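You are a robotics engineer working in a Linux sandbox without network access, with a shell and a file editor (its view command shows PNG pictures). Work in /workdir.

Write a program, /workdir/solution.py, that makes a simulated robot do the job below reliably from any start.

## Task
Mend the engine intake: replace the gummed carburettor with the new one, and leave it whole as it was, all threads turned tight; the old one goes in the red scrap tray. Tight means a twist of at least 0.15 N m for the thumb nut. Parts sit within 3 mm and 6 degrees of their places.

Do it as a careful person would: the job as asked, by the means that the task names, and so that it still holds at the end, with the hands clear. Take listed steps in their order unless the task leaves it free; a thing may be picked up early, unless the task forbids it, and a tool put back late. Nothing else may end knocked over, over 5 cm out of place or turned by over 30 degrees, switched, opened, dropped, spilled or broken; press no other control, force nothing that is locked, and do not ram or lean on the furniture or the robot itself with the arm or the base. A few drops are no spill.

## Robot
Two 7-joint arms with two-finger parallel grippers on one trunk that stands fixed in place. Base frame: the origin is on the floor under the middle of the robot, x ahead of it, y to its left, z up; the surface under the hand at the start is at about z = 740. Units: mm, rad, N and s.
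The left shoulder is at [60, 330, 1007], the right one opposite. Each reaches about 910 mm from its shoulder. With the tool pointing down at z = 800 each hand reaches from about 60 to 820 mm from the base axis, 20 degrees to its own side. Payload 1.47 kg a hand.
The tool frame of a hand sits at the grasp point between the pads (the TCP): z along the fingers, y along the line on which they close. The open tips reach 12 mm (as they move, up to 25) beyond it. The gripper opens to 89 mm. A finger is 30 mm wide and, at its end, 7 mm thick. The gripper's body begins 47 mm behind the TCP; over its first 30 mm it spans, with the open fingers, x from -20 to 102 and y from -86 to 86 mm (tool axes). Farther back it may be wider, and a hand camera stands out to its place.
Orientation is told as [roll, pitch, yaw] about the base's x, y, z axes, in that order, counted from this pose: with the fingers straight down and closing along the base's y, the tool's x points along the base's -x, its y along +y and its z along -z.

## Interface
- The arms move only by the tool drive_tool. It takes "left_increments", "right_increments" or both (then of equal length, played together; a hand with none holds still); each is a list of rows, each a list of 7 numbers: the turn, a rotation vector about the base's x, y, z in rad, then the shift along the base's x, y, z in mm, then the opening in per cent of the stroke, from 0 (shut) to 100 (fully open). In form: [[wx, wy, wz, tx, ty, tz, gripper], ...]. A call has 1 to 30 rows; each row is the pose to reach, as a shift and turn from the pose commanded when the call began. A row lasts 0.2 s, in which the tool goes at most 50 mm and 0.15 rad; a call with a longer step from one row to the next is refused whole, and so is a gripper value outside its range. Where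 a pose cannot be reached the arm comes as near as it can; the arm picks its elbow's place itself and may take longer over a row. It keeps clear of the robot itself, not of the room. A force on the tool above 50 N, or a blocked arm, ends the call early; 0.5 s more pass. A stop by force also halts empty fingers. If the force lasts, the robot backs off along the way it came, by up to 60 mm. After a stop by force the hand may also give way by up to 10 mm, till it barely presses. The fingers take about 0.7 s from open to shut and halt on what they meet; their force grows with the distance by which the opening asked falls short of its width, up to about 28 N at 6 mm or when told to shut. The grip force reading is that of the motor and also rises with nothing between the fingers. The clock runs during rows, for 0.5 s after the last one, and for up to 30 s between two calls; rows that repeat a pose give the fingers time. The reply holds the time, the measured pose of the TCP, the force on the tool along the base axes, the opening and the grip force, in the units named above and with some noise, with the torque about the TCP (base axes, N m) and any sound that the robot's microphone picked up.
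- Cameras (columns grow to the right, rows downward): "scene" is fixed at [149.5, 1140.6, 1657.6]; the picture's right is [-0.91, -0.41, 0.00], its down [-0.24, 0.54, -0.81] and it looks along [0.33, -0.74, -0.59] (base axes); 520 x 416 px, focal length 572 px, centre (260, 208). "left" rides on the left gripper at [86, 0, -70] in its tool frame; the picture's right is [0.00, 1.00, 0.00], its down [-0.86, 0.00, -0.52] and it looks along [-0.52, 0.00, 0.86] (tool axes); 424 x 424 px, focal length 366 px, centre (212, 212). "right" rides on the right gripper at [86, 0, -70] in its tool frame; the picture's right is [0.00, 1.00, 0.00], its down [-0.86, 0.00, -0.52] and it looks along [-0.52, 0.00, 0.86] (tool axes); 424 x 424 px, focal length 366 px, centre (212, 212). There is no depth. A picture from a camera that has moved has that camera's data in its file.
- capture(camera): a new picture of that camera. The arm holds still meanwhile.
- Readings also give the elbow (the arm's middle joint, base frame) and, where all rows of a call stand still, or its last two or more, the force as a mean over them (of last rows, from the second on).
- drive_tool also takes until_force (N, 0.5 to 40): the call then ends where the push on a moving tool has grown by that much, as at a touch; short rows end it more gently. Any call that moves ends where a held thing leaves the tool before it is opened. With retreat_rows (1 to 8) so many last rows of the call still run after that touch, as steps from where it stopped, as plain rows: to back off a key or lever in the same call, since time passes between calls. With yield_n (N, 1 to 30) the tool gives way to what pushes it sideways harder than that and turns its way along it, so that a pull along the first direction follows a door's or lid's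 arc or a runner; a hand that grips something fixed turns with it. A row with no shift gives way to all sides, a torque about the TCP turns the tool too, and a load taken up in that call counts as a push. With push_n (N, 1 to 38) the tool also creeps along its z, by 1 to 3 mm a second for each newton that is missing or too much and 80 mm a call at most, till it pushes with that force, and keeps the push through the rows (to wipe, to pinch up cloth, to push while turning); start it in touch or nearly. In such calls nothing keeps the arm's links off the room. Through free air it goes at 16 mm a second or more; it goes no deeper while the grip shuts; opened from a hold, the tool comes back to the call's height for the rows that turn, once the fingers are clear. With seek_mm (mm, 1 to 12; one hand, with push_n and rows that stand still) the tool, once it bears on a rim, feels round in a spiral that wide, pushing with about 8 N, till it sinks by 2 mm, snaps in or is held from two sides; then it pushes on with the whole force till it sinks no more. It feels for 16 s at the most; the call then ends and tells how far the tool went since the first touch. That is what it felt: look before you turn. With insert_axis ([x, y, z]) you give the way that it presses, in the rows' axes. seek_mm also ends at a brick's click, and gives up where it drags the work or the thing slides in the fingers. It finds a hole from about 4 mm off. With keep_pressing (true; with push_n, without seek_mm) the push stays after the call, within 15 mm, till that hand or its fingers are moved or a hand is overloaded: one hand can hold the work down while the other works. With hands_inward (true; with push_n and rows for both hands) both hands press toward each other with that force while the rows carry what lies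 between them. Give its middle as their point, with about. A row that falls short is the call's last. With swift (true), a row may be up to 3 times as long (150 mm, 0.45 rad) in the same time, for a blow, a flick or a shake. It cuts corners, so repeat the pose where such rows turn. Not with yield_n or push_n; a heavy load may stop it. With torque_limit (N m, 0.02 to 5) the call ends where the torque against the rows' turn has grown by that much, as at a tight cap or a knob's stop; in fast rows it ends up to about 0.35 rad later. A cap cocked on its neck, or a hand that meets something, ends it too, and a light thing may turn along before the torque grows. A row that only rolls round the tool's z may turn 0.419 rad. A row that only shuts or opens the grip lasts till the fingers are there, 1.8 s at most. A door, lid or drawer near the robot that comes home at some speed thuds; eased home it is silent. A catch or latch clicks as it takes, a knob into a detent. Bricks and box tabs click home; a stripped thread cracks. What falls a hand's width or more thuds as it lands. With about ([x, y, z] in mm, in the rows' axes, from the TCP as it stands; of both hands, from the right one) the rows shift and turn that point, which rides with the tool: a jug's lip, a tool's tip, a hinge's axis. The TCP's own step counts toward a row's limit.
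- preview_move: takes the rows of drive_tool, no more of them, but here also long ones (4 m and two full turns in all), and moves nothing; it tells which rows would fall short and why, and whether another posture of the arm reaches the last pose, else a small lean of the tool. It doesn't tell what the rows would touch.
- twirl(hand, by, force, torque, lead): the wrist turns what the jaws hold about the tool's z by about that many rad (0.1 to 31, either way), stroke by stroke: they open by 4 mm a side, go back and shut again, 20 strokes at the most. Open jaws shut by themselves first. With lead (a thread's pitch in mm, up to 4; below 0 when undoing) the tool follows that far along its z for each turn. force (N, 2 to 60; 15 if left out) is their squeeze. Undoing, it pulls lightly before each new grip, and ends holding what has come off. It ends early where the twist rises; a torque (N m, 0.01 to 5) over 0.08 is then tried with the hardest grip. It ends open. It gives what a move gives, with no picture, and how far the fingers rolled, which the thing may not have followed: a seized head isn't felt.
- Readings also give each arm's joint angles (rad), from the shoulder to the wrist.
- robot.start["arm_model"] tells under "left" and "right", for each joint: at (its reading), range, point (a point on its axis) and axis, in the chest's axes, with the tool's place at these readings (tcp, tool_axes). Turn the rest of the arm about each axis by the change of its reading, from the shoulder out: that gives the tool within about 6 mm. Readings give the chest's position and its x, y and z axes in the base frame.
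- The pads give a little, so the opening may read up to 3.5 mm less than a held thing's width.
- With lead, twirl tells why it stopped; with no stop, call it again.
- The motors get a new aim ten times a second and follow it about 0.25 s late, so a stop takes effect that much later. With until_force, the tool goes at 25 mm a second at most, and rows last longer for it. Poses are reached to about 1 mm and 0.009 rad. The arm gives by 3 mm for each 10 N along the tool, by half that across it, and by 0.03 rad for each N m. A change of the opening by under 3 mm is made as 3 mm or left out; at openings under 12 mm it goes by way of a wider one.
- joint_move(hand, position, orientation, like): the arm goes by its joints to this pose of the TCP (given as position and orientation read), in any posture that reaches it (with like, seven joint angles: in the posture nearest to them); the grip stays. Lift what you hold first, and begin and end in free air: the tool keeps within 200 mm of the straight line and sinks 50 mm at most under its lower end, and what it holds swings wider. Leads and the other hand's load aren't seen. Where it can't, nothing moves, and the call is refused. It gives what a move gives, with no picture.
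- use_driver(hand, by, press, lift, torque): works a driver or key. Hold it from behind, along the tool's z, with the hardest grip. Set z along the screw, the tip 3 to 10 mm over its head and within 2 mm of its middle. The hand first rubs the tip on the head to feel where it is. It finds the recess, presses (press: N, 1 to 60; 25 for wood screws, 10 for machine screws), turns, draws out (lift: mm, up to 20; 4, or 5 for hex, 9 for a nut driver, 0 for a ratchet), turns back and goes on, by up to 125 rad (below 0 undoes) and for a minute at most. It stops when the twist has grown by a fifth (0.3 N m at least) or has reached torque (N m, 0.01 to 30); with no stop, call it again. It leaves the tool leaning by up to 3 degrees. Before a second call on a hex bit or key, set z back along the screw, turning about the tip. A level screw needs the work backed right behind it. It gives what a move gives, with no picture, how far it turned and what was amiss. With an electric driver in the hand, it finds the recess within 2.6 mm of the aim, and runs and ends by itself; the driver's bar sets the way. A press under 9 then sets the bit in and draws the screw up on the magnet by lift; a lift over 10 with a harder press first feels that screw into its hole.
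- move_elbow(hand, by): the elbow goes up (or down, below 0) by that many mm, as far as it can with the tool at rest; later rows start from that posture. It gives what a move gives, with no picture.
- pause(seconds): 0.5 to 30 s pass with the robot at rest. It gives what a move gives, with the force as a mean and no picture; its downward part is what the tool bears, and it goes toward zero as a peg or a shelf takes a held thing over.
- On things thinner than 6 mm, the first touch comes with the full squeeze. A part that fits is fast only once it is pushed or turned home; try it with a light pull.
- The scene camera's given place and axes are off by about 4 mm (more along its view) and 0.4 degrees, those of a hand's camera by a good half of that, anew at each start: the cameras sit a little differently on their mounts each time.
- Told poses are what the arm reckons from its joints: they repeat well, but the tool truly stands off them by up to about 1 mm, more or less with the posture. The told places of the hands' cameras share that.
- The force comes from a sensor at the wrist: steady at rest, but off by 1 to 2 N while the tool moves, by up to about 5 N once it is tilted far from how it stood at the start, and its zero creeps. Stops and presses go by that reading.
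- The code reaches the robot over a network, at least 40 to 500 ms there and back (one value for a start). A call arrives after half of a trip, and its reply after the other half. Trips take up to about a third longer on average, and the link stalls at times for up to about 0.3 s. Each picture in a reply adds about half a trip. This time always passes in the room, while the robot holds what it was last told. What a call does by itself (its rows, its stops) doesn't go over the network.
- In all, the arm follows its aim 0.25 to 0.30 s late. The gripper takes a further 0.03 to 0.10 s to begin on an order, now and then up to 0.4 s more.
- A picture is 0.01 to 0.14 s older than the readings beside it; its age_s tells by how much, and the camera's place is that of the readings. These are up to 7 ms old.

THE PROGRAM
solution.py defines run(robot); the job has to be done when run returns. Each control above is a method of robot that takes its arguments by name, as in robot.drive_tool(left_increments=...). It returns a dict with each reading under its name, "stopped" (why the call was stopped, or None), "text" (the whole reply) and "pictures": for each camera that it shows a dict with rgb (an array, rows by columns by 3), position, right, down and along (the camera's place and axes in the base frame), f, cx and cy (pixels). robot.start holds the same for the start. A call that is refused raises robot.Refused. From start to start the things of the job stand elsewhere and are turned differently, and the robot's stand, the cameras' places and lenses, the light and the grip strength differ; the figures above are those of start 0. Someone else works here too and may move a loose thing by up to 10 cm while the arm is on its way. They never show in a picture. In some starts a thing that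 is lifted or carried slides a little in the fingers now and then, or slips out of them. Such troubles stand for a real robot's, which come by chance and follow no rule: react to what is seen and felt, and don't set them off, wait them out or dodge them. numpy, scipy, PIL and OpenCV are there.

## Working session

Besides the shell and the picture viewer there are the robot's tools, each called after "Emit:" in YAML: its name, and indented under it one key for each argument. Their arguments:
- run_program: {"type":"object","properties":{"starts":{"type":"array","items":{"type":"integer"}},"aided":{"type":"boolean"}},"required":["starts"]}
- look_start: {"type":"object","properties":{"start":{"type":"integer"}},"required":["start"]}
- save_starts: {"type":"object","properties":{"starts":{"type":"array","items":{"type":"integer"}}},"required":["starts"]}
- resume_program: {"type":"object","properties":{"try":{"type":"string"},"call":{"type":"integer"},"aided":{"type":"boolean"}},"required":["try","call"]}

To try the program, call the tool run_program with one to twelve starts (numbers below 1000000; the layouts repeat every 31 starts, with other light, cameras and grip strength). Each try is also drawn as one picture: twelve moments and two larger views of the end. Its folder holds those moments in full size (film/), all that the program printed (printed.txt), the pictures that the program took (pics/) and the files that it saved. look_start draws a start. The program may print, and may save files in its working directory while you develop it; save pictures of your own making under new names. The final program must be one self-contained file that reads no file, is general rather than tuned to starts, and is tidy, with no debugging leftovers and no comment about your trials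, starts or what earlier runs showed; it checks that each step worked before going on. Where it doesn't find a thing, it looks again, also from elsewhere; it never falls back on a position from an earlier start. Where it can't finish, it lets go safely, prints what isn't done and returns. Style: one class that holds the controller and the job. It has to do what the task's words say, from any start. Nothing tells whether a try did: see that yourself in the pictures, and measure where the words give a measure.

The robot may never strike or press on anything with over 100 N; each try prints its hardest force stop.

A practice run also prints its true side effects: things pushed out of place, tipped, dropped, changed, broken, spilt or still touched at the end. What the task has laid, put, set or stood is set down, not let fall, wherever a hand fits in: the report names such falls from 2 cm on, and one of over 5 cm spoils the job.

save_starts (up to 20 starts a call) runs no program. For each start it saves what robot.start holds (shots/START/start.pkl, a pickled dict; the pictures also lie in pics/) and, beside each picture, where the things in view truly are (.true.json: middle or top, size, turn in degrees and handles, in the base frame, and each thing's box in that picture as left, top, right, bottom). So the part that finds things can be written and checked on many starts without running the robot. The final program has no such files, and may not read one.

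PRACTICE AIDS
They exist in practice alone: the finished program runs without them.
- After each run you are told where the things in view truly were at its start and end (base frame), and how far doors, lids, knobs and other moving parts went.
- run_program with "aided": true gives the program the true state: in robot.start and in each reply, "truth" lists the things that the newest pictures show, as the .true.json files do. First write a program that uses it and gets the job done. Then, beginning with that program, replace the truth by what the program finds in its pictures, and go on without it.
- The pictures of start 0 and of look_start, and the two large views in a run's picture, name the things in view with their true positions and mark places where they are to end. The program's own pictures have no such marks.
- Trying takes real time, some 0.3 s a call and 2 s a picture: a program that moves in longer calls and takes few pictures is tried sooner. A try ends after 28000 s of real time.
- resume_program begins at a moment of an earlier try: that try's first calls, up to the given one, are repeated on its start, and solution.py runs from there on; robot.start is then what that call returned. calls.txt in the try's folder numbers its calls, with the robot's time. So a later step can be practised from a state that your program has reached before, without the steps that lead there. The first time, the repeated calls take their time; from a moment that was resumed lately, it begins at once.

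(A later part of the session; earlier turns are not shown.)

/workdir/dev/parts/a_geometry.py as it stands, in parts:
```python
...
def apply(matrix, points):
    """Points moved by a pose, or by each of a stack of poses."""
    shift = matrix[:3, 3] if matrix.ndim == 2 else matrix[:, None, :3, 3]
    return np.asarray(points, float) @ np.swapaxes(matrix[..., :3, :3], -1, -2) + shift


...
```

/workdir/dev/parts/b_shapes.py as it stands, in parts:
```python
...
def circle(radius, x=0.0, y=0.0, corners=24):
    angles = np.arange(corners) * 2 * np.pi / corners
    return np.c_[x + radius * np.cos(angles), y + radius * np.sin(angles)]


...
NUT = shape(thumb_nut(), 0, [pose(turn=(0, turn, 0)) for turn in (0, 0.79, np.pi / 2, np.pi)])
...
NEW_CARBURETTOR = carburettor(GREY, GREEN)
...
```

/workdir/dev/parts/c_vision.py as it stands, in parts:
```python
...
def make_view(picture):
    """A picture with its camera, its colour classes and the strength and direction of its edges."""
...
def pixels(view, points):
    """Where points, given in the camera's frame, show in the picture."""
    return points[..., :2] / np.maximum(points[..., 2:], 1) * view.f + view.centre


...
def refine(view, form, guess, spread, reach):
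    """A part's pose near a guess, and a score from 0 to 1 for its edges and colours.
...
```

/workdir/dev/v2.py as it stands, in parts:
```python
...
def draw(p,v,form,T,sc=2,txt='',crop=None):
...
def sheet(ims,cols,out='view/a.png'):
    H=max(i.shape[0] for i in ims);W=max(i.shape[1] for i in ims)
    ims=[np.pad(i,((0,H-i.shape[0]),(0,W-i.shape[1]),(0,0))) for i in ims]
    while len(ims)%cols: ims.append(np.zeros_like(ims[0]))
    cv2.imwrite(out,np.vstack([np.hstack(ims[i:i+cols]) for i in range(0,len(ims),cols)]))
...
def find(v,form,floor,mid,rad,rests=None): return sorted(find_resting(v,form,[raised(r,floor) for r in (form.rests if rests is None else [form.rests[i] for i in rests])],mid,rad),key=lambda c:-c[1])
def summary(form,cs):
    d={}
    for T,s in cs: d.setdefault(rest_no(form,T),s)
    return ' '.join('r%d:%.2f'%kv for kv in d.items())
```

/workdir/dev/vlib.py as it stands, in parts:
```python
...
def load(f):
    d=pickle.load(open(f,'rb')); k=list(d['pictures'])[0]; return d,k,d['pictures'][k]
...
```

```bash
cd /workdir && cat dev/parts/e_job.py
```

```text
class IntakeRepair:
    """Drives the robot and does the job. A step that goes wrong raises RuntimeError."""

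    def __init__(self, robot):
        self.robot = robot
        self.arms = [make_arm(robot.start, "left", 1), make_arm(robot.start, "right", -1)]
        self.note(robot.start)
        for arm in self.arms:
            arm.aim = arm.tool
            arm.mount = inv(arm.tool) @ make_view(robot.start["pictures"][arm.name]).pose
        self.main = self.arms[0]  # the arm that works on the engine
        self.engine = None
        self.table = 740.0
        self.bare = np.zeros(CELLS.shape[:2], bool)

        round_grips = grips_from_above(11, np.arange(12) * np.pi / 6)
        ear_grips = grips_from_above(9, (-np.pi / 2, np.pi / 2), np.arange(-3, 4) * 0.2)
        self.nuts = [make_part(f"{which} thumb nut", NUT, 24.5, 44, round_grips)
                     for which in ("first", "second")]
        self.cleaner = make_part("air cleaner", CLEANER, 59.5, 80,
                                 grips_from_above(-26.5, (0, np.pi)))
        self.old = make_part("gummed carburettor", OLD_CARBURETTOR, 72, 85, ear_grips)
        self.new = make_part("new carburettor", NEW_CARBURETTOR, 72, 85, ear_grips)
        self.tray = make_part("scrap tray", TRAY)
        self.parts = [*self.nuts, self.cleaner, self.old, self.new, self.tray]

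    # ---------------------------------------------------------------------------------- moving

    def note(self, reply):
        for arm in self.arms:
            turn = Rotation.from_euler("xyz", reply[arm.name + "_orientation"]).as_rotvec()
            arm.tool = pose(reply[arm.name + "_position"], turn) @ DOWN
            arm.force = reply[arm.name + "_force"][2]
            arm.twist = reply[arm.name + "_wrist_torque"][2]
            arm.width = reply[arm.name + "_grip_width"]
            arm.roll = reply[arm.name + "_joint angles"][6]

    def call(self, arm, aim, control, **arguments):
        """Run one control that takes an arm to an aim. Returns whether it was stopped early."""
        try:
            reply = getattr(self.robot, control)(**arguments)
        except self.robot.Refused as refusal:
            raise RuntimeError(f"the robot refused a move ({refusal})") from refusal
        self.note(reply)
        arm.aim = arm.tool if reply["stopped"] or "push_n" in arguments else aim
        if arm.load and arm.width < arm.load.width - 12:
            lost, arm.load = arm.load, None
            lost.pose, lost.mounted = arm.tool @ inv(arm.grip), False
            raise RuntimeError(f"the {lost.name} slipped out of the fingers")
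        return bool(reply["stopped"])

    def drive(self, arm, steps, **options):
        """Play rows, each a turn and a shift from the arm's aim."""
        rows = [[*map(float, step), arm.opening / STROKE * 100] for step in steps]
        aim = pose(turn=rows[-1][:3]) @ arm.aim
        aim[:3, 3] = arm.aim[:3, 3] + rows[-1][3:6]
        return self.call(arm, aim, "drive_tool", **{arm.name + "_increments": rows}, **options)

    def move(self, arm, goal, step=25.0, **options):
        """Go straight to a pose, by so many mm a row. Returns whether the arm was stopped."""
        while True:
            way = way_between(arm.aim, goal)
            count = int(max(norm(way[:3]) / 0.14, norm(way[3:]) / step)) + 1
            steps = [way * row / count for row in range(1, min(count, 30) + 1)]
            stopped = self.drive(arm, steps, **options)
            if stopped or count <= 30:
                return stopped

    def settle(self, arm, goal):
        """Take out what is left sideways between the measured pose and the goal."""
        for _ in range(4):
            if apart(arm.tool, goal) > 0.5:
                self.move(arm, upright(*0.6 * (goal - arm.tool)[:2, 3]) @ arm.aim)

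    def follow(self, arm, path):
        """Pass through poses that lie close together, except in height."""
        poses = []
        for before, after in zip([arm.aim, *path], path):
            count = int(norm(after[:3, 3] - before[:3, 3]) / 30) + 1
            poses += [pose((before - after)[:3, 3] * left / count) @ after
                      for left in reversed(range(count))]
        for first in range(0, len(poses), 20):
            if self.drive(arm, [way_between(arm.aim, each) for each in poses[first:first + 20]]):
                raise RuntimeError("the arm was stopped on its way")

    def carry(self, arm, goal):
        """Take the load to a pose, high enough over all that stands on the way."""
        obstacles = self.obstacles(but=arm.load)
        path = path_between(arm, arm.aim, goal)
        heights = []
        for tool in path:
            while min(clearance(tool, hand_boxes(arm.width), obstacles),
                      clearance(tool @ inv(arm.grip), [arm.load.form.box], obstacles)) < 12:
                tool = raised(tool, 6)
            heights.append(tool[2, 3])
        heights = np.minimum(np.maximum.accumulate(heights), np.maximum.accumulate(heights[::-1])[::-1])
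        heights = maximum_filter1d(heights, 3)
        self.follow(arm, [*(within_reach(arm, raised(tool, height - tool[2, 3]))
                            for tool, height in zip(path, heights)), goal])

    def turn(self, arm, angle, rise=0.0, axis=None, step=0.41, **options):
        """Turn the tool about an upright axis, its own unless another is given."""
        lever = np.zeros(3) if axis is None else arm.aim[:3, 3] - axis
        shares = np.linspace(0, 1, int(abs(angle) / step) + 2)[1:]
        return self.drive(arm, [(0, 0, share * angle,
                                 *apply(upright(z=share * rise, yaw=share * angle), lever) - lever)
                                for share in shares], **options)

    def set_fingers(self, arm, opening):
        arm.opening = opening
        self.drive(arm, [np.zeros(6)])

    def rest(self, arm):
        self.call(arm, arm.aim, "pause", seconds=0.5)

    def passage(self, arm, tool):
        """The pose over a given one from which the hand and its load clear all on the table."""
        height = self.table - TABLE_TOP + PASSAGE
        return within_reach(arm, raised(tool, max(height - tool[2, 3], 0)))

    def swing(self, arm, goal):
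        """Rise to the height of passage and go over to a pose up there."""
        if arm.aim[2, 3] < self.passage(arm, arm.aim)[2, 3] - 5:
            if self.move(arm, self.passage(arm, arm.aim), step=35):
                raise RuntimeError("the arm was stopped on its way up")
        angles = Rotation.from_matrix((goal @ DOWN)[:3, :3]).as_euler("xyz")
        if self.call(arm, goal, "joint_move", hand=arm.name, position=goal[:3, 3].tolist(),
                     orientation=angles.tolist(), like=list(map(float, posture(arm, goal)))):
            raise RuntimeError("the arm was stopped on its way")

    def park(self, arm):
        if not arm.parked:
            self.swing(arm, upright(250, 480 * arm.side, self.table + 390, 1.2 * arm.side) @ DOWN)
            arm.parked = True

    def go_over(self, arm, tool):
        """Bring a hand over a pose, with the other arm out of the way."""
        for other in self.arms:
            if other is not arm:
                self.park(other)
        arm.parked = False
        self.swing(arm, self.passage(arm, tool))

    def come_down(self, arm, goal, **options):
        """Go down to a pose where nothing should be met."""
        if self.move(arm, goal, **options):
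            raise RuntimeError("the hand met something on its way down")

    def feel_down(self, arm, goal, force):
        """Go down till a touch that is expected at the goal. Returns the height left over it."""
        if not self.move(arm, raised(goal, 6), until_force=force + 3):
            self.move(arm, raised(goal, -10), step=1.2, until_force=force)
        return arm.tool[2, 3] - goal[2, 3]

    def let_go(self, arm):
        """Open the fingers and draw them up and away from what they held."""
        part, arm.load = arm.load, None
        if part:
            part.pose = arm.tool @ inv(arm.grip)
        self.set_fingers(arm, part.opening if part else STROKE)
        self.move(arm, within_reach(arm, raised(arm.aim, 70)))

    # ---------------------------------------------------------------------------------- seeing

    def look(self, arm):
        self.rest(arm)
        view = make_view(self.robot.capture(camera=arm.name)["pictures"][arm.name])
        view.pose = arm.tool @ arm.mount
        self.map_table(view)
        return view

    def look_at_scene(self):
        for arm in self.arms:
            self.park(arm)
        view = make_view(self.robot.capture(camera="scene")["pictures"]["scene"])
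        self.map_table(view)
        return view

    def look_toward(self, point):
        """A picture of the table round a point, by the nearer arm from the robot's side."""
        arm = min(self.arms, key=lambda each: norm(point[:2] - each.shoulder[:2]))
        bearing = bearing_of(arm, point)
        distance = max(norm(point[:2] - arm.shoulder[:2]) - 140, 280)
        place = arm.shoulder[:2] + distance * np.array([np.cos(bearing), np.sin(bearing)])
        self.go_over(arm, rolled_to(arm, (*place, self.table), 0.1 - ROLL))
        return self.look(arm)

    def all_views(self, last=None):
        """Pictures, one after another, of a thing's last place and then of the whole table."""
        if last is not None:
            yield self.look_toward(last[:3, 3])
        yield self.look_at_scene()
        for x, y in ((500, 150), (500, 450), (750, 450), (750, 150),
                     (750, -150), (750, -450), (500, -450), (500, -150)):
            yield self.look_toward(np.array([x, y]))

    def map_table(self, view):
        cells = apply(inv(view.pose), np.dstack([CELLS, np.full(CELLS.shape[:2], self.table)]))
        self.bare |= read_layers(view, view.colours, TEAL, pixels(view, cells), 0) > 0

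    def sight(self, part, view, near=None, radius=650):
        """Note a part's pose if a picture shows it standing. Returns whether it does."""
        top = part.pose[2, 3] if part.mounted else self.table + part.height
        middle = (600, 0) if near is None else near[:2, 3]
        twins = [other.pose[:2, 3] for other in self.parts
                 if other is not part and other.form is part.form]
        found, score = find_standing(view, part.form, top, middle, radius, taken=twins)
        if score < SURE:
            return False
        found[2, 3] = top if part.mounted or part is self.tray else self.floor_at(found) + part.height
        part.pose = found if part.pose is None else alike(found, part.pose, part.form.period)
        return True

    def floor_at(self, place):
        """The height of what a thing stands on at a place: the tray, the engine's plate or the table."""
        for frame, half, height in ((self.tray.pose, (69, 54), 4), (self.engine, (85, 60), 6)):
            if frame is not None and (abs((inv(frame) @ place)[:2, 3]) < half).all():
                return self.table + height
        return self.table

    def search(self, part):
        if not any(self.sight(part, view) for view in self.all_views(part.pose)):
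            raise RuntimeError(f"the {part.name} is nowhere to be seen")

    def check_grip(self, arm, view):
        """Measure how the held part now lies between the fingers."""
        found, score = find_held(view, arm.load.form, arm.tool, arm.tool @ inv(arm.grip))
        if score < 0.45:
            raise RuntimeError(f"the {arm.load.name} doesn't show between the fingers")
        arm.grip = inv(found) @ arm.tool

    # -------------------------------------------------------------------------------- planning

    def obstacles(self, but):
        """Points on all known things, and high over the parts of the table that were never seen."""
        things = [part for part in self.parts if part.pose is not None]
        hidden = CELLS[cv2.erode(1 - self.bare.astype(np.uint8), np.ones((9, 9))) > 0][::5]
        for place in [self.engine, *(part.pose for part in things)]:
            hidden = hidden[norm(hidden - place[:2, 3], axis=1) > 160]
        return np.vstack([apply(self.engine, ENGINE_POINTS),
                          np.c_[hidden, np.full(len(hidden), self.table + 265)],
                          *(apply(part.pose, part.form.edges[::2, 0])
                            for part in things if part is not but)])

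    def on_engine(self, place):
        return apart(place, self.engine) < 40 and place[2, 3] > self.table + 100

    def cost(self, arm, part, place, grip, obstacles):
        """How awkward it is to hold a part at a place with a grip; infinite if it can't be done."""
        tool = place @ grip
        lean = tilt_of(tool @ DOWN)
        if self.on_engine(place):
            return strain(arm, tool) if arm is self.main and lean < 0.15 else np.inf
        cost = max(strain(arm, tool), strain(arm, raised(tool, 50))) + 3 * lean
        if cost == np.inf:
            return cost
        room = clearance(tool, hand_boxes(part.opening), obstacles)
        return cost + max(15 - room, 0) / 5 if room > -3 else np.inf

    def ways(self, part, start, goals, obstacles):
        """The ways to take a part from a start to one of its goals: (cost, arm, grip, goal)."""
        ways = []
        for arm, grip in product(self.arms, part.grips):
            first = self.cost(arm, part, start, grip, obstacles)
            if first < np.inf:
                ways += [(first + self.cost(arm, part, goal, grip, obstacles)
                          + 0.1 * abs(roll_of(arm, goal @ grip) - roll_of(arm, start @ grip)),
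                          arm, grip, goal) for goal in goals]
        return sorted((way for way in ways if way[0] < np.inf), key=lambda way: way[0])

    def free_spots(self, part):
        """Places on the bare table for a part, the roomiest near the engine first."""
        bare = cv2.morphologyEx(self.bare.astype(np.uint8), cv2.MORPH_CLOSE, np.ones((5, 5)))
        room = cv2.distanceTransform(np.pad(bare, 1), cv2.DIST_L2, 5)[1:-1, 1:-1] * CELL
        room = np.minimum(room, norm(CELLS - self.engine[:2, 3], axis=2) - 70)
        for other in self.parts:
            if other is not part and other.pose is not None:
                gap = norm(CELLS - other.pose[:2, 3], axis=2) - other.form.box[1, 0]
                room = np.minimum(room, gap + 15)
        span = norm(CELLS - self.main.shoulder[:2], axis=2)
        merit = np.minimum(room, 125) - 0.15 * norm(CELLS - self.engine[:2, 3], axis=2)
        merit[(room < part.form.box[1, 0] + 45) | (span < 330) | (span > 620)] = -np.inf
        while merit.max() > -np.inf:
            cell = CELLS[np.unravel_index(merit.argmax(), merit.shape)]
            merit[norm(CELLS - cell, axis=2) < 35] = -np.inf
            yield [upright(*cell, self.table + part.height, yaw)
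                   for yaw in np.arange(12) * np.pi / 6]

    def plan(self, part, goals):
        """The arm, the grip and the next place for a part on its way to one of its goals.
< truncated lines 291-300 >
... _, arm, grip, stop in self.ways(part, part.pose, onward, obstacles):
                return arm, grip, stop
        raise RuntimeError(f"no hand can take the {part.name} where it has to go")

    # -------------------------------------------------------------------------------- handling

    def take(self, part, goals):
        """Pick a part up, following it if it has been moved. Returns the arm and where to go."""
        for _ in range(8):
            arm, grip, goal = self.plan(part, goals)
            planned = part.pose
            self.go_over(arm, planned @ grip)
            self.set_fingers(arm, part.opening)
            if not self.sight(part, self.look(arm), planned, 20 if part.mounted else 150):
                self.search(part)
            elif self.close_in(arm, part, grip, planned):
                return arm, goal
        raise RuntimeError(f"the {part.name} is never where it was seen")

    def close_in(self, arm, part, grip, planned):
        """Come down over a part, look once more and grip it, unless it is no longer as planned."""
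        def moved():
            return apart(part.pose, planned) > 12 or norm(turn_of(inv(planned) @ part.pose)) > 0.2

        if moved():
            return False
        self.come_down(arm, within_reach(arm, raised(part.pose @ grip, 45 - min(grip[2, 3], 0))))
        if not self.sight(part, self.look(arm), part.pose, 10) or moved():
            return False
        tool = part.pose @ grip
        tool = raised(tool, max(self.table + tips_at(part.width) - tool[2, 3], 0))
        self.move(arm, raised(tool, arm.aim[2, 3] - tool[2, 3]))
        self.come_down(arm, tool, until_force=5)
        self.set_fingers(arm, 0)
        self.rest(arm)
        if abs(arm.width - part.width) > 3:
            raise RuntimeError(f"the fingers missed the {part.name}")
        arm.load, arm.grip = part, inv(part.pose) @ arm.tool
        self.lift(arm)
        return True

    def lift(self, arm):
        """Draw the held part straight up, off the studs if it is on them."""
        part = arm.load
        rise = self.engine[2, 3] + STUD_TOP + part.height + 15 - part.pose[2, 3]
        goal = raised(arm.aim, rise) if part.mounted else within_reach(arm, raised(arm.aim, 25))
        if self.move(arm, goal, until_force=20):
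            raise RuntimeError(f"the {part.name} is stuck")
        part.mounted = False

    def hold_over(self, arm, place, gap):
        """Bring the held part to so many mm over a place, as it is seen to lie in the hand."""
        self.carry(arm, raised(place @ arm.grip, gap + 12))
        self.check_grip(arm, self.look(arm))
        self.come_down(arm, raised(place @ arm.grip, gap), until_force=5)

    def set_down(self, arm, place):
        part = arm.load
        self.hold_over(arm, place, 25)
        if self.feel_down(arm, place @ arm.grip, 3) > 12:
            self.move(arm, raised(arm.aim, 25))
            raise RuntimeError(f"something is in the way of the {part.name}")
        self.let_go(arm)
        if not self.sight(part, self.look(arm), part.pose, 20):
            raise RuntimeError(f"the {part.name} doesn't stand where it was put")

    def fetch(self, part, goals):
        """Get a part into a hand that can take it to one of its goals. Returns arm and goal."""
        for _ in range(4):
            arm, goal = self.take(part, goals)
            if any(goal is each for each in goals):
                return arm, goal
            self.set_down(arm, goal)
        raise RuntimeError(f"the {part.name} can't be brought where it has to go")

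    def recover(self):
        """After a mishap: put down what is held and get the hands clear."""
        for arm in self.arms:
            if arm.load and arm.load.mounted:
                self.let_go(arm)
            elif arm.load:
                self.put_aside(arm)
            elif not arm.parked:
                self.let_go(arm)

    def put_aside(self, arm):
        part = arm.load
        obstacles = self.obstacles(but=part)
        for stops in self.free_spots(part):
            costs = [self.cost(arm, part, stop, arm.grip, obstacles)
                     + 0.1 * abs(roll_of(arm, stop @ arm.grip) - arm.roll) for stop in stops]
            if min(costs) < np.inf:
                return self.set_down(arm, stops[np.argmin(costs)])
        raise RuntimeError(f"there is no room for the {part.name}")

    # ----------------------------------------------------------------------------- the threads

    def regrip(self, arm, nut, way):
        """Grip a nut on its stud afresh, with the wrist wound back for a stroke (way 1 undoes)."""
        arm.load = None
        self.set_fingers(arm, 33)
        self.move(arm, upright(*nut.pose[:3, 3], yaw_of(arm.aim @ DOWN)) @ nut.grips[0])
        self.turn(arm, -way * ROLL - arm.side * (arm.roll + wrap(roll_of(arm, arm.aim) - arm.roll)))
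        idle = arm.force, arm.twist
        self.set_fingers(arm, 0)
        if abs(arm.width - nut.width) > 3:
            raise RuntimeError(f"the fingers missed the {nut.name}")
        arm.load, arm.grip = nut, inv(nut.pose) @ arm.tool
        return idle

    def stroke(self, arm, nut, angle, **options):
        """Turn the gripped nut and follow its thread. Returns whether the twist stopped it."""
        before = arm.roll
        stopped = self.turn(arm, angle, angle * PITCH / (2 * np.pi), **options)
        turned = arm.side * (arm.roll - before) if stopped else angle
        nut.pose = raised(nut.pose, turned * PITCH / (2 * np.pi))
        return stopped

    def threaded(self, arm, idle_force):
        """Try the gripped nut with a light pull. One that is free stays lifted."""
        self.drive(arm, [(0, 0, 0, 0, 0, 3.5)] * 3)
        if arm.force > idle_force - 2.5:
            return False
        self.move(arm, raised(arm.aim, -3.5))
        return True

    def reach_nut(self, nut, way):
        arm = self.main
        tool = rolled_to(arm, nut.pose[:3, 3] + (0, 0, nut.grips[0][2, 3]), -way * arm.side * ROLL)
        self.go_over(arm, tool)
        self.set_fingers(arm, nut.opening)
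        self.come_down(arm, raised(tool, 35))
        self.come_down(arm, tool, until_force=5)

    def remove_nut(self, nut):
        arm = self.main
        if nut.mounted:
            self.reach_nut(nut, 1)
            for _ in range(12):
                idle_force, _ = self.regrip(arm, nut, 1)
                self.stroke(arm, nut, 2 * ROLL)
                if not self.threaded(arm, idle_force):
                    break
            else:
                raise RuntimeError(f"the {nut.name} doesn't come off")
            self.lift(arm)
            self.put_aside(arm)

    def start_nut(self, nut, seat):
        """Set a nut on its stud and turn it till it has caught the thread."""
        arm = self.main
        on_tip = raised(seat, 6)
        self.fetch(nut, [on_tip])
        wound = rolled_to(arm, on_tip[:3, 3], arm.side * ROLL)
        goal = on_tip @ upright(yaw=yaw_of(wound @ DOWN) - yaw_of(on_tip @ arm.grip @ DOWN))
        self.hold_over(arm, goal, 7)
        self.settle(arm, goal @ arm.grip)
        for _ in range(3):
            self.rest(arm)
            idle_force = arm.force
            if abs(self.feel_down(arm, goal @ arm.grip, 2)) > 4:
                raise RuntimeError(f"the {nut.name} missed its stud")
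            nut.pose = goal
            self.move(arm, raised(arm.aim, -1.5))
            for _ in range(2):
                self.stroke(arm, nut, -ROLL, axis=goal[:3, 3], step=0.145)
            if self.threaded(arm, idle_force):
                nut.mounted = True
                return
            self.move(arm, raised(arm.aim, 6))
            for _ in range(2):
                self.turn(arm, ROLL, axis=goal[:3, 3], step=0.145)
        raise RuntimeError(f"the {nut.name} doesn't catch its thread")

    def screw_on(self, nut, seat):
        arm = self.main
        if nut.mounted:
            self.reach_nut(nut, -1)
        else:
            self.start_nut(nut, seat)
        for _ in range(12):
            self.regrip(arm, nut, -1)
            if self.stroke(arm, nut, -2 * ROLL, torque_limit=0.1):
                break
        for _ in range(5):
            _, idle_twist = self.regrip(arm, nut, -1)
            self.stroke(arm, nut, -2.9, step=0.1, torque_limit=TIGHT)
            self.stroke(arm, nut, -0.09, step=0.03)
            if arm.twist - idle_twist > 0.85 * TIGHT:
                break
        else:
            raise RuntimeError(f"the {nut.name} doesn't get tight")
        self.let_go(arm)
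        nut.pose = seat

    # --------------------------------------------------------------------------------- the job

    def find_engine(self):
        for view in self.all_views():
            rough, score = find_standing(view, INTAKE, self.table - TABLE_TOP, (600, 0), 650)
            if score > SURE and self.measure_engine(rough):
                for part in (self.new, self.tray):
                    if part.pose is None:
                        self.sight(part, view)
                return
        raise RuntimeError("the engine is nowhere to be seen")

    def measure_engine(self, rough):
        """Measure the intake from three sides; this also tells how the hand's camera really sits."""
        arm = self.main = min(self.arms, key=lambda each: norm(rough[:3, 3] - each.shoulder))
        views = []
        for roll in (-np.pi / 2, 0, np.pi / 2):
            tool = rolled_to(arm, rough[:3, 3] + (0, 0, 90), roll)
            self.go_over(arm, tool)
            if not views:
                rough, score = find_standing(self.look(arm), INTAKE, rough[2, 3], rough[:2, 3], 80, 5)
                if score < SURE:
                    return False
                tool[:2, 3] = rough[:2, 3]
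            self.come_down(arm, within_reach(arm, tool))
            views.append(self.look(arm))
        top = self.touch_nut(arm, rough) - NUT_TOP
        rough[2, 3] = top

        def model(values):
            engine, correction = rough @ upright(*values[:2], 0, values[2]), pose(values[3:6], values[6:])
            return [inv(view.pose @ correction) @ engine for view in views]

        values, score = fit(INTAKE, views, model, (5, 5, 0.05, 2, 2, 2, 0.004, 0.004, 0.004), 6)
        if score < SURE:
            return False
        self.engine, self.table = rough @ upright(*values[:2], 0, values[2]), top + TABLE_TOP
        correction = pose(values[3:6], values[6:])
        arm.mount = arm.mount @ correction
        for part, place in zip([*self.nuts, self.cleaner], [*self.nut_seats(), self.engine]):
            part.pose, part.mounted = place, True
        for view in views:
            view.pose = view.pose @ correction
            for part in (self.new, self.tray):
                if part.pose is None:
                    self.sight(part, view)
        return True

    def touch_nut(self, arm, engine):
        """The height of a nut's top, felt with the tips of the shut fingers."""
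        tips = 24.3
        tool = rolled_to(arm, apply(engine, (STUDS[0], 0, NUT_TOP + tips)), np.pi / 2)
        self.set_fingers(arm, 0)
        self.come_down(arm, raised(tool, 25))
        if not self.move(arm, raised(tool, -20), step=1.2, until_force=3):
            raise RuntimeError("the fingers didn't feel the intake")
        height = arm.tool[2, 3] - tips
        self.move(arm, raised(arm.aim, 30))
        self.set_fingers(arm, STROKE)
        return height

    def nut_seats(self):
        return [self.engine @ upright(x, 0, NUT_TOP) for x in STUDS]

    def find_loose_things(self):
        for part in (self.new, self.tray):
            if part.pose is None:
                self.search(part)

    def remove_cleaner(self):
        if self.cleaner.mounted:
            self.set_down(*self.take(self.cleaner, None))

    def find_old(self):
        """Note which way round the carburettor sits on the studs."""
        arm, old = self.main, self.old
        seat = raised(self.engine, CARBURETTOR_TOP)
        old.pose, old.mounted = seat, True
        for roll in (0, -np.pi / 2, np.pi / 2):
            self.go_over(arm, rolled_to(arm, seat[:3, 3], roll))
            if self.sight(old, self.look(arm), seat, 10):
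                old.pose = self.seat = alike(seat, old.pose, np.pi)
                return
        raise RuntimeError("the gummed carburettor doesn't show on the engine")

    def tray_places(self):
        return [self.tray.pose @ upright(x, 0, 19, yaw) @ upright(y=9)
                for x in (0, -20, 20) for yaw in np.arange(8) * np.pi / 4]

    def old_is_scrapped(self):
        self.search(self.tray)
        if not self.old.mounted:
            self.search(self.old)
        middle = inv(self.tray.pose) @ self.old.pose @ upright(y=-9)
        return not self.old.mounted and (abs(middle[:2, 3]) < (55, 40)).all()

    def scrap_old(self):
        for _ in range(3):
            if self.old_is_scrapped():
                return
            self.set_down(*self.fetch(self.old, self.tray_places()))
        raise RuntimeError("the gummed carburettor doesn't get into the tray")

    def mount(self, part, seat):
        """Slide a part down the studs onto its seat."""
        arm, _ = self.fetch(part, [seat])
        travel = self.engine[2, 3] + STUD_TOP + part.height - seat[2, 3]
        self.hold_over(arm, seat, travel + 4)
        tool = seat @ arm.grip
        self.settle(arm, tool)
        stopped = self.move(arm, raised(arm.aim, -12), step=1.2, until_force=4)
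        for _ in range(4):
            if stopped:
                self.drive(arm, [np.zeros(6)] * 2, push_n=8, seek_mm=5)
            left = self.feel_down(arm, raised(arm.aim, tool[2, 3] - arm.aim[2, 3]), 4)
            if left < 2.5:
                break
            stopped = True
        else:
            raise RuntimeError(f"the {part.name} doesn't go onto the studs")
        part.mounted = True
        self.let_go(arm)
        if not self.sight(part, self.look(arm), seat, 5):
            raise RuntimeError(f"the {part.name} doesn't show on its seat")

    def attempt(self, step, *arguments):
        for tries_left in reversed(range(4)):
            try:
                return step(*arguments)
            except RuntimeError as mishap:
                print(f"Trouble: {mishap}.")
                if not tries_left:
                    raise
                self.recover()

    def run(self):
        self.attempt(self.find_engine)
        self.attempt(self.find_loose_things)
        for nut in self.nuts:
            self.attempt(self.remove_nut, nut)
        self.attempt(self.remove_cleaner)
        self.attempt(self.find_old)
        self.attempt(self.scrap_old)
        self.attempt(self.mount, self.new, self.seat)
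        self.attempt(self.mount, self.cleaner, self.engine)
        for nut, seat in zip(self.nuts, self.nut_seats()):
            self.attempt(self.screw_on, nut, seat)
        self.look_at_scene()


def run(robot):
    IntakeRepair(robot).run()
```

```bash
cd /workdir && sed -n 280,305p dev/parts/e_job.py; cat dev/hook.py dev/build.py dev/vlib.py dev/xlib.py; ls runs; ls runs/019_start0/pics | head; cat runs/019_start0/pics/177_left.json
```

```text
        span = norm(CELLS - self.main.shoulder[:2], axis=2)
        merit = np.minimum(room, 125) - 0.15 * norm(CELLS - self.engine[:2, 3], axis=2)
        merit[(room < part.form.box[1, 0] + 45) | (span < 330) | (span > 620)] = -np.inf
        while merit.max() > -np.inf:
            cell = CELLS[np.unravel_index(merit.argmax(), merit.shape)]
            merit[norm(CELLS - cell, axis=2) < 35] = -np.inf
            yield [upright(*cell, self.table + part.height, yaw)
                   for yaw in np.arange(12) * np.pi / 6]

    def plan(self, part, goals):
        """The arm, the grip and the next place for a part on its way to one of its goals.

        Without goals any free spot will do. Where no hand gets there in one go, the next place
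        is a free spot at which the part is taken anew.
        """
        obstacles = self.obstacles(but=part)
        for _, arm, grip, goal in self.ways(part, part.pose, goals or [], obstacles):
            return arm, grip, goal
        for stops in self.free_spots(part):
            onward = [stop for stop in stops if not goals or self.ways(part, stop, goals, obstacles)]
            for _, arm, grip, stop in self.ways(part, part.pose, onward, obstacles):
                return arm, grip, stop
        raise RuntimeError(f"no hand can take the {part.name} where it has to go")

    # -------------------------------------------------------------------------------- handling


# ---------------- dev hook
import time as _time, traceback as _tb, pickle as _pk
_log=open('log.txt','w'); _state={'t':0,'n':0,'depth':0,'cap':0}
def _p(*a):
    print('%6.1f #%d'%(_state['t'],_state['n']),' '*_state['depth']+' '.join(str(x) for x in a),file=_log,flush=True)
def _f(T):
    if T is None: return 'None'
    return '(%.1f %.1f %.1f y%.1f t%.1f)'%(*T[:3,3],np.degrees(yaw_of(T if T[2,2]>0 else T@DOWN)),np.degrees(tilt_of(T if T[2,2]>0 else T@DOWN)))
def _a(x):
    if isinstance(x,np.ndarray) and x.shape==(4,4): return _f(x)
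    if isinstance(x,SimpleNamespace): return getattr(x,'name','view')
    if isinstance(x,(list,tuple)): return '['+','.join(_a(y) for y in x[:3])+']' if len(x)<4 else '[%d]'%len(x)
    if isinstance(x,float): return '%.2f'%x
    return getattr(x,'__name__',str(x))
class _Proxy:
    def __init__(s,r): s._r=r; s.start=r.start; s.Refused=r.Refused
    def __getattr__(s,name):
        def f(**kw):
            _state['n']+=1
            d=getattr(s._r,name)(**kw)
            if name=='capture':
                _state['cap']+=1; _p('capture',kw['camera'],_state['cap'])
                for t in d.get('truth',[]):
                    key=(t['name'],str(t.get('centre',t.get('top'))),t['yaw'],t.get('tilt'))
                    if key not in _seen: _seen.add(key); _p('   TRUE',*key)
                return d
            _state['t']=d['time_s']
            h=kw.get('hand') or ('left' if 'left_increments' in kw else 'right' if 'right_increments' in kw else _state.get('h','left')); _state['h']=h
            opt={k:v for k,v in kw.items() if not k.endswith('increments') and k not in('hand','position','orientation','like','seconds')}
            extra=[l for l in d['text'].split('\n') if l and not l.startswith(('left_','right_','time_s','chest','left joints','right joints','stops so far'))]
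            _p('.',name[:5],h[0],len(kw.get(h+'_increments',[])),opt or '',d[h+'_position'],d[h+'_orientation'],'F',d[h+'_force'],'T',d[h+'_wrist_torque'][2],'w',d[h+'_grip_width'],'q',d[h+'_joint angles'][2],d[h+'_joint angles'][6],extra or '')
            return d
        return f
_seen=set()
def _trace(name,fn):
    def f(self,*a,**k):
        _p('>',name,*[_a(x) for x in a]); _state['depth']+=1
        try: r=fn(self,*a,**k)
        except RuntimeError as e: _p('!!',name,e); raise
        finally: _state['depth']-=1
        if name=='sight': _p('<',name,r,_f(a[0].pose))
        elif name=='check_grip': _p('<',name,'grip',_f(a[0].grip),'part',_f(a[0].tool@inv(a[0].grip)))
        elif r is not None: _p('<',name,_a(r))
        return r
    return f
for _n,_fn in list(vars(IntakeRepair).items()):
    if callable(_fn) and _n not in('__init__','note','call','drive','move','turn','set_fingers','rest','passage','look','cost','ways','obstacles','on_engine','free_spots','all_views','swing','park','come_down','nut_seats','attempt','run','map_table','tray_places','go_over','stroke','floor_at','follow'):
        setattr(IntakeRepair,_n,_trace(_n,_fn))
def _wrapv(name):
    fn=globals()[name]
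    def f(*a,**k):
        t0=_time.process_time(); r=fn(*a,**k); _p(' ~',name,_f(r[0]),'%.2f'%r[1],'%.1fs'%(_time.process_time()-t0)); return r
    globals()[name]=f
for _n in [n for n in list(globals()) if n.startswith('find_')]: _wrapv(_n)
def run(robot):
    job=IntakeRepair(_Proxy(robot))
    try: job.run()
    except Exception: _tb.print_exc(file=_log); print(_tb.format_exc()[-300:])
    print('t=%.0f'%_state['t'],'engine',_f(job.engine))
import sys,glob
src=''.join(open(f).read() for f in sorted(glob.glob('/workdir/dev/parts/*.py')))
for extra in sys.argv[1:]: src+=open(extra).read()
open('/workdir/solution.py','w').write(src)
compile(src,'solution.py','exec'); print(len(src.split('\n')),'lines')
import sys; sys.path.insert(0,'/workdir/dev')
from core import *
import glob,json
def load(f):
    d=pickle.load(open(f,'rb')); k=list(d['pictures'])[0]; return d,k,d['pictures'][k]
def camT(p):
    T=np.eye(4); T[:3,:3]=Rotation.from_matrix(np.array([p['right'],p['down'],p['along']]).T).as_matrix(); T[:3,3]=p['position']; return T
def proj(p,C,P):
    Q=apply(np.linalg.inv(C),P); return Q[...,:2]/Q[...,2:]*p['f']+[p['cx']-0.5,p['cy']-0.5]
def rect(p,C,T,half,res):
    g=np.arange(-half,half+res/2,res); X,Y=np.meshgrid(g,-g)
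    uv=proj(p,C,apply(T,np.stack([X,Y,0*X],-1))).astype('f4')
    return cv2.remap(p['rgb'],uv[...,0],uv[...,1],cv2.INTER_CUBIC)
def truth(d,name):
    return [t for t in d['truth'] if t['name']==name]
def tpose(t,z=None):
    c=t.get('centre',t.get('top')); return upright(c[0],c[1],c[2] if z is None else z,np.radians(t['yaw']))
def grid(im,half,res,step=10):
    im=im[:,:,::-1].copy()
    for v in range(-int(half//step)*step,int(half)+1,step):
        k=int(round((v+half)/res))
        for w in range(-int(half//step)*step,int(half)+1,step):
            cv2.circle(im,(k,int(round((half-w)/res))),1,(255,255,0),-1)
    return im
def start_truth(s):
    T={}
    for c in ['scene','left','right']:
        for t in json.load(open(f'/workdir/shots/{s}/pics/000_{c}.true.json'))['things']: T.setdefault(t['name'],t)
    return T

def job_resumed(robot,start):
    S=_pk.load(open(f'/workdir/shots/{start}/start.pkl','rb')); P=_Proxy(robot); P.start=S
    j=IntakeRepair(P); j.note(P.pause(seconds=0.5))
    for a in j.arms: a.aim=a.tool; a.opening=min(a.width,STROKE)
    return j
def truth(j,cam):
    return {t['name']:t for t in j.robot.capture(camera=cam)['truth']}
def say(j,cam,*names):
    d=j.robot.capture(camera=cam)
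    print('  pic',_state['cap'],[(t['name'][:8],t.get('centre'),t['yaw'],t.get('tilt'),t.get('foot_top_z')) for t in d['truth'] if any(n in t['name'] for n in names)])
def aim_camera(arm,target,dist,az,el):
    az,el=np.radians([az,el])
    along=np.array([np.cos(az)*np.cos(el),np.sin(az)*np.cos(el),-np.sin(el)])
    right=np.array([-np.sin(az),np.cos(az),0]); C=np.eye(4); C[:3,:3]=np.array([right,np.cross(along,right),along]).T; C[:3,3]=np.array(target)-dist*along
    return C@inv(arm.mount)
def around(j,arm,target,names,azs=(180,100,260),dist=190,el=55):
    j.set_fingers(arm,STROKE)
    for az in azs:
        T=aim_camera(arm,target,dist,az,el); j.go_over(arm,T); j.move(arm,T); j.rest(arm); say(j,arm.name,*names)
def grab(j,arm,tool,opening,shut=0):
    j.go_over(arm,tool); j.set_fingers(arm,opening); j.move(arm,tool@pose((0,0,-40))); s=j.move(arm,tool,until_force=5); j.rest(arm); f=arm.force
    j.set_fingers(arm,shut); j.rest(arm); w=arm.width; j.move(arm,raised(arm.aim,30)); j.rest(arm); _p('grab',s,'w',w,'weight %.1f'%(f-arm.force))
def put(j,arm,tool,opening):
    j.follow(arm,path_between(arm,arm.aim,raised(tool,30))); j.rest(arm); print('  over',arm.force,j.robot.pause(seconds=0.5)[arm.name+'_joint angles']); say(j,arm.name)
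    print('  left %.1f'%j.feel_down(arm,tool,3)); j.set_fingers(arm,opening); j.move(arm,arm.aim@pose((0,0,-50)))
002_start1
004_start0
005_start0
006_start0
007_start0
008_start0
009_start0
010_start0
011_start0
012_start0
013_start10
013_start18
013_start22
013_start29
013_start3
013_start6
014_start0
014_start1
014_start2
014_start4
015_start0
015_start1
015_start2
015_start4
016_start12
016_start14
016_start17
016_start18
016_start19
016_start32
016_start36
016_start39
016_start40
016_start5
016_start8
016_start9
017_start1
017_start2
017_start8
017_start9
018_start0
019_start0
020_start0
135_scene.json
135_scene.png
139_scene.json
139_scene.png
160_left.json
160_left.png
171_left.json
171_left.png
177_left.json
177_left.png
{"position": [477.2, -193.7, 862.6], "right": [-0.9653, -0.2608, 0.0055], "down": [-0.1459, 0.5572, 0.8174], "along": [-0.2162, 0.7883, -0.576], "f": 366.2, "cx": 212.0, "cy": 212.0, "age_s": 0.112}
```

View /workdir/start0/pics/000_scene.png

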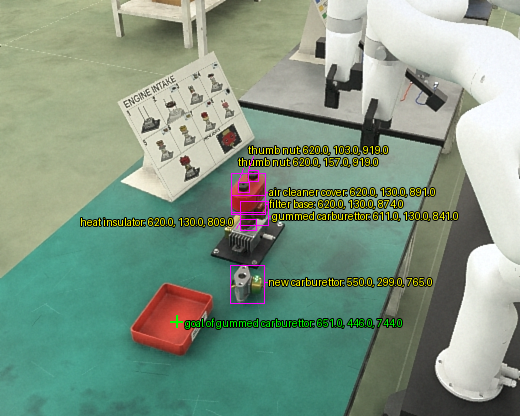

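```bash
cd /workdir && cat >> dev/v2.py <<'EOF'

import json
from PIL import Image
def pic(path):
    p=json.load(open(path+'.json')); p['rgb']=np.array(Image.open(path+'.png').convert('RGB')); return p
EOF
cat > dev/t10.py <<'EOF'
exec(open('/workdir/dev/v2.py').read())
ims=[]
for n in (177,182,188,193,220,226,231):
    p=pic(f'runs/019_start0/pics/{n}_left'); v=make_view(p); t=time.time()
    cs=find(v,NEW_CARBURETTOR,740,(445,-60),60)
    print(n,summary(NEW_CARBURETTOR,cs),'%.1fs'%(time.time()-t),np.round(cs[0][0][:3,3],1) if cs else None)
    ims.append(draw(p,v,NEW_CARBURETTOR,cs[0][0] if cs else None,2,str(n),crop=400))
for n in (249,255,260):
    p=pic(f'runs/018_start0/pics/{n}_left'); v=make_view(p); t=time.time()
    cs=find(v,NUT,740,(400,-60),60)
    print(n,summary(NUT,cs),'%.1fs'%(time.time()-t),np.round(cs[0][0][:3,3],1) if cs else None)
    ims.append(draw(p,v,NUT,cs[0][0] if cs else None,4,str(n),crop=400))
sheet(ims,4)
EOF
python3 dev/t10.py
```

```text
177 r1:0.62 r0:0.59 r5:0.14 r3:0.13 1.2s [438.1 -56.6 738.3]
182 r1:0.67 r0:0.61 r2:0.18 1.3s [436.7 -59.3 738.3]
188 r1:0.64 r0:0.63 r4:0.16 r2:0.13 1.3s [438.3 -61.7 738.4]
193 r0:0.69 r1:0.68 r4:0.19 1.6s [440.3 -63.6 788.5]
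220 r2:0.55 r4:0.19 r1:0.17 r3:0.15 1.3s [433.1 -79.  780. ]
226 r2:0.47 r3:0.24 r1:0.21 1.3s [466.2 -49.  780.3]
231 r2:0.56 r1:0.24 1.3s [433.  -87.1 780.1]
249 r2:0.37 r1:0.27 r3:0.26 0.2s [401.  -53.5 753.7]
255 r2:0.47 r1:0.27 0.2s [403.6 -50.7 750.8]
260 r2:0.53 r0:0.33 r1:0.32 r3:0.25 0.2s [405.6 -54.9 751.1]
```

View /workdir/view/a.png

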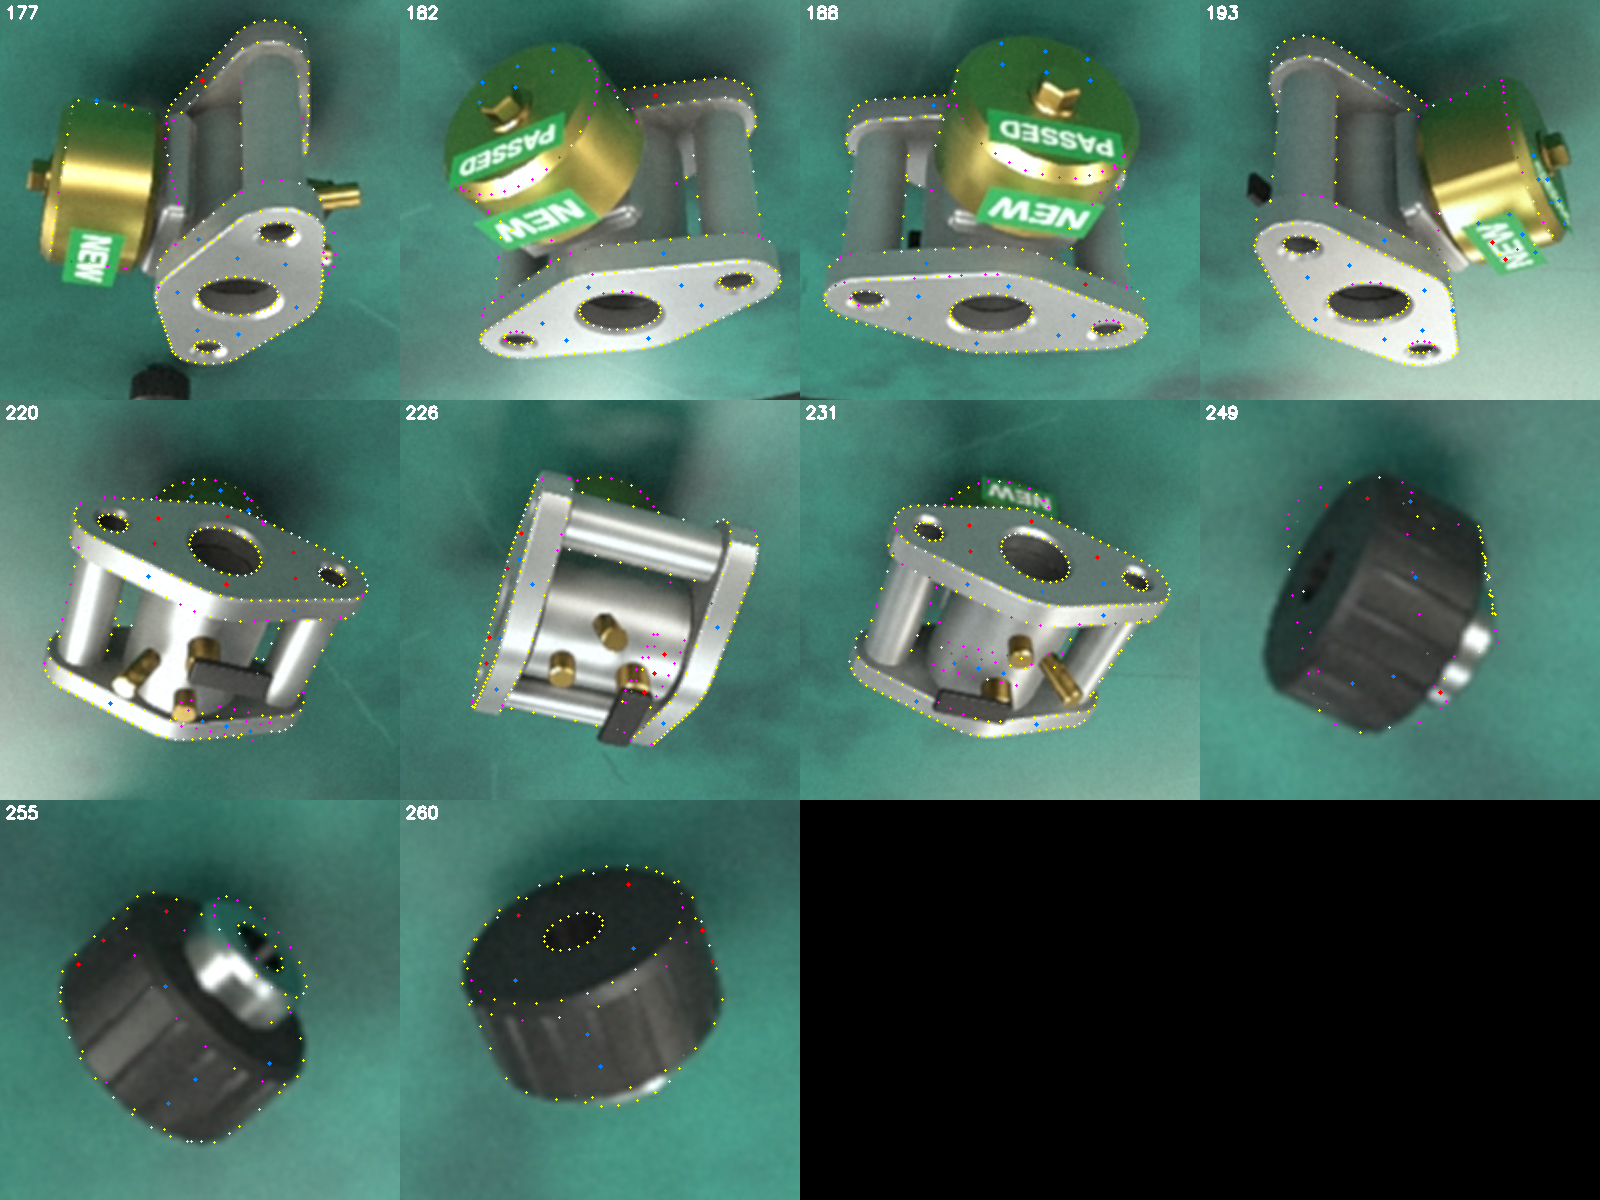

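```bash
cd /workdir && cat > dev/t11.py <<'EOF'
exec(open('/workdir/dev/v2.py').read())
def plane(p,v,T,origin,ex,ey,half=40,res=0.2):
    g=np.arange(-half,half+res/2,res); A,B=np.meshgrid(g,-g)
    P=np.array(origin)+A[...,None]*np.array(ex)+B[...,None]*np.array(ey)
    uv=pixels(v,apply(inv(v.pose)@T,P)).astype('f4')
    im=cv2.remap(p['rgb'][:,:,::-1],uv[...,0],uv[...,1],cv2.INTER_CUBIC)
    for a in range(-half,half+1,5):
        for b in range(-half,half+1,5):
            cv2.circle(im,(int(round((a+half)/res)),int(round((half-b)/res))),2 if (a==0 or b==0) and a%10==0 and b%10==0 else 1,(0,0,255) if a%10==0 and b%10==0 else (255,255,0),-1)
    return im
if __name__=='__main__':
    P={}
    for n in (177,182,188,193):
        p=pic(f'runs/019_start0/pics/{n}_left'); v=make_view(p)
        T=find(v,NEW_CARBURETTOR,740,(445,-60),30,[0])[0][0]; T,s=refine(v,NEW_CARBURETTOR,T,(5,5,5,.05,.05,.05),2); P[n]=(p,v,T); print(n,np.round(T[:3,3],1),s)
    for n in (220,226,231):
        p=pic(f'runs/019_start0/pics/{n}_left'); v=make_view(p)
        cs=find(v,NEW_CARBURETTOR,740,(445,-60),60,[2]); T=cs[0][0]
        T,s=refine(v,NEW_CARBURETTOR,T,(5,5,5,.05,.05,.05),2)
        if T[0,2]<0: pass
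        P[n]=(p,v,T); print(n,np.round(T[:3,3],1),np.round(T[:3,2],2),s)
    pickle.dump({n:P[n][2] for n in P},open('view/carbposes.pkl','wb'))
    ims=[plane(*P[177],(0,0,-25),(0,1,0),(0,0,1),50,0.25),plane(*P[193],(0,0,-25),(0,1,0),(0,0,1),50,0.25),
         plane(*P[182],(0,-43,-25),(1,0,0),(0,0,1),50,0.25),plane(*P[188],(0,-43,-25),(1,0,0),(0,0,1),50,0.25)]
    ims+=[plane(*P[n],(0,22,-25),(1,0,0),(0,0,1),50,0.25) for n in (220,226,231)]
    sheet(ims,4)
EOF
python3 dev/t11.py; grep -n "TRUE" runs/019_start0/log.txt | grep carb | head -20; cat runs/019_start0/printed.txt | head -40
```

```text
177 [438.2 -56.7 788.3] 0.6170178305011691
182 [436.9 -59.5 788.3] 0.6263342997496738
188 [438.4 -61.5 788.3] 0.643088387077416
193 [440.3 -63.6 788.4] 0.7098060339680924
220 [433.3 -78.8 779.6] [-0.73 -0.68 -0.01] 0.5351956228194259
226 [466.2 -49.  780.3] [0.73 0.69 0.  ] 0.4773527094624277
231 [432.8 -87.4 780.2] [-0.73 -0.68  0.01] 0.5786911130452354
6: 213.1 #4    TRUE new carburettor [550.0, 299.0, 765.0] -73.0 0
11: 213.1 #4    TRUE gummed carburettor [612.0, 130.0, 841.0] -90.0 0
32: 246.6 #23    TRUE new carburettor [450.0, -60.0, 795.0] 90.0 0
45: 261.7 #33    TRUE new carburettor [450.0, -60.0, 765.0] 90.0 0
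81: 316.0 #68    TRUE new carburettor [431.0, -83.0, 814.0] 134.0 76
94: 329.0 #78    TRUE new carburettor [451.0, -67.0, 774.0] 133.0 90
grab False w 71.8 weight 1.9
  over -1.9 [0.496, 0.443, 0.33, 1.908, -0.187, 0.824, -2.215]
  pic 2 []
  left 0.5
  pic 3 [('new carb', [450.0, -60.0, 765.0], 90.0, 0, [740.0, 790.0])]
  pic 4 [('new carb', [450.0, -60.0, 765.0], 90.0, 0, [740.0, 790.0])]
  pic 5 [('new carb', [450.0, -60.0, 765.0], 90.0, 0, [740.0, 790.0])]
  pic 6 [('new carb', [450.0, -60.0, 765.0], 90.0, 0, [740.0, 790.0])]
  pic 7 [('new carb', [450.0, -60.0, 765.0], 90.0, 0, [740.0, 790.0])]
grab False w 71.4 weight 2.1
(440.0 -60.0 787.0 y44.3 t63.0) [-5.97458244e-17  9.75723358e-01  2.19006687e-01]
  over -2.0 [0.26, 0.77, 0.237, 1.618, 0.862, 1.358, -2.391]
  pic 9 []
  left 40.4
  pic 10 [('new carb', [451.0, -67.0, 774.0], 133.0, 90, [740.0, 808.0])]
  pic 11 [('new carb', [451.0, -67.0, 774.0], 133.0, 90, [740.0, 808.0])]
  pic 12 [('new carb', [451.0, -67.0, 774.0], 133.0, 90, [740.0, 808.0])]
```

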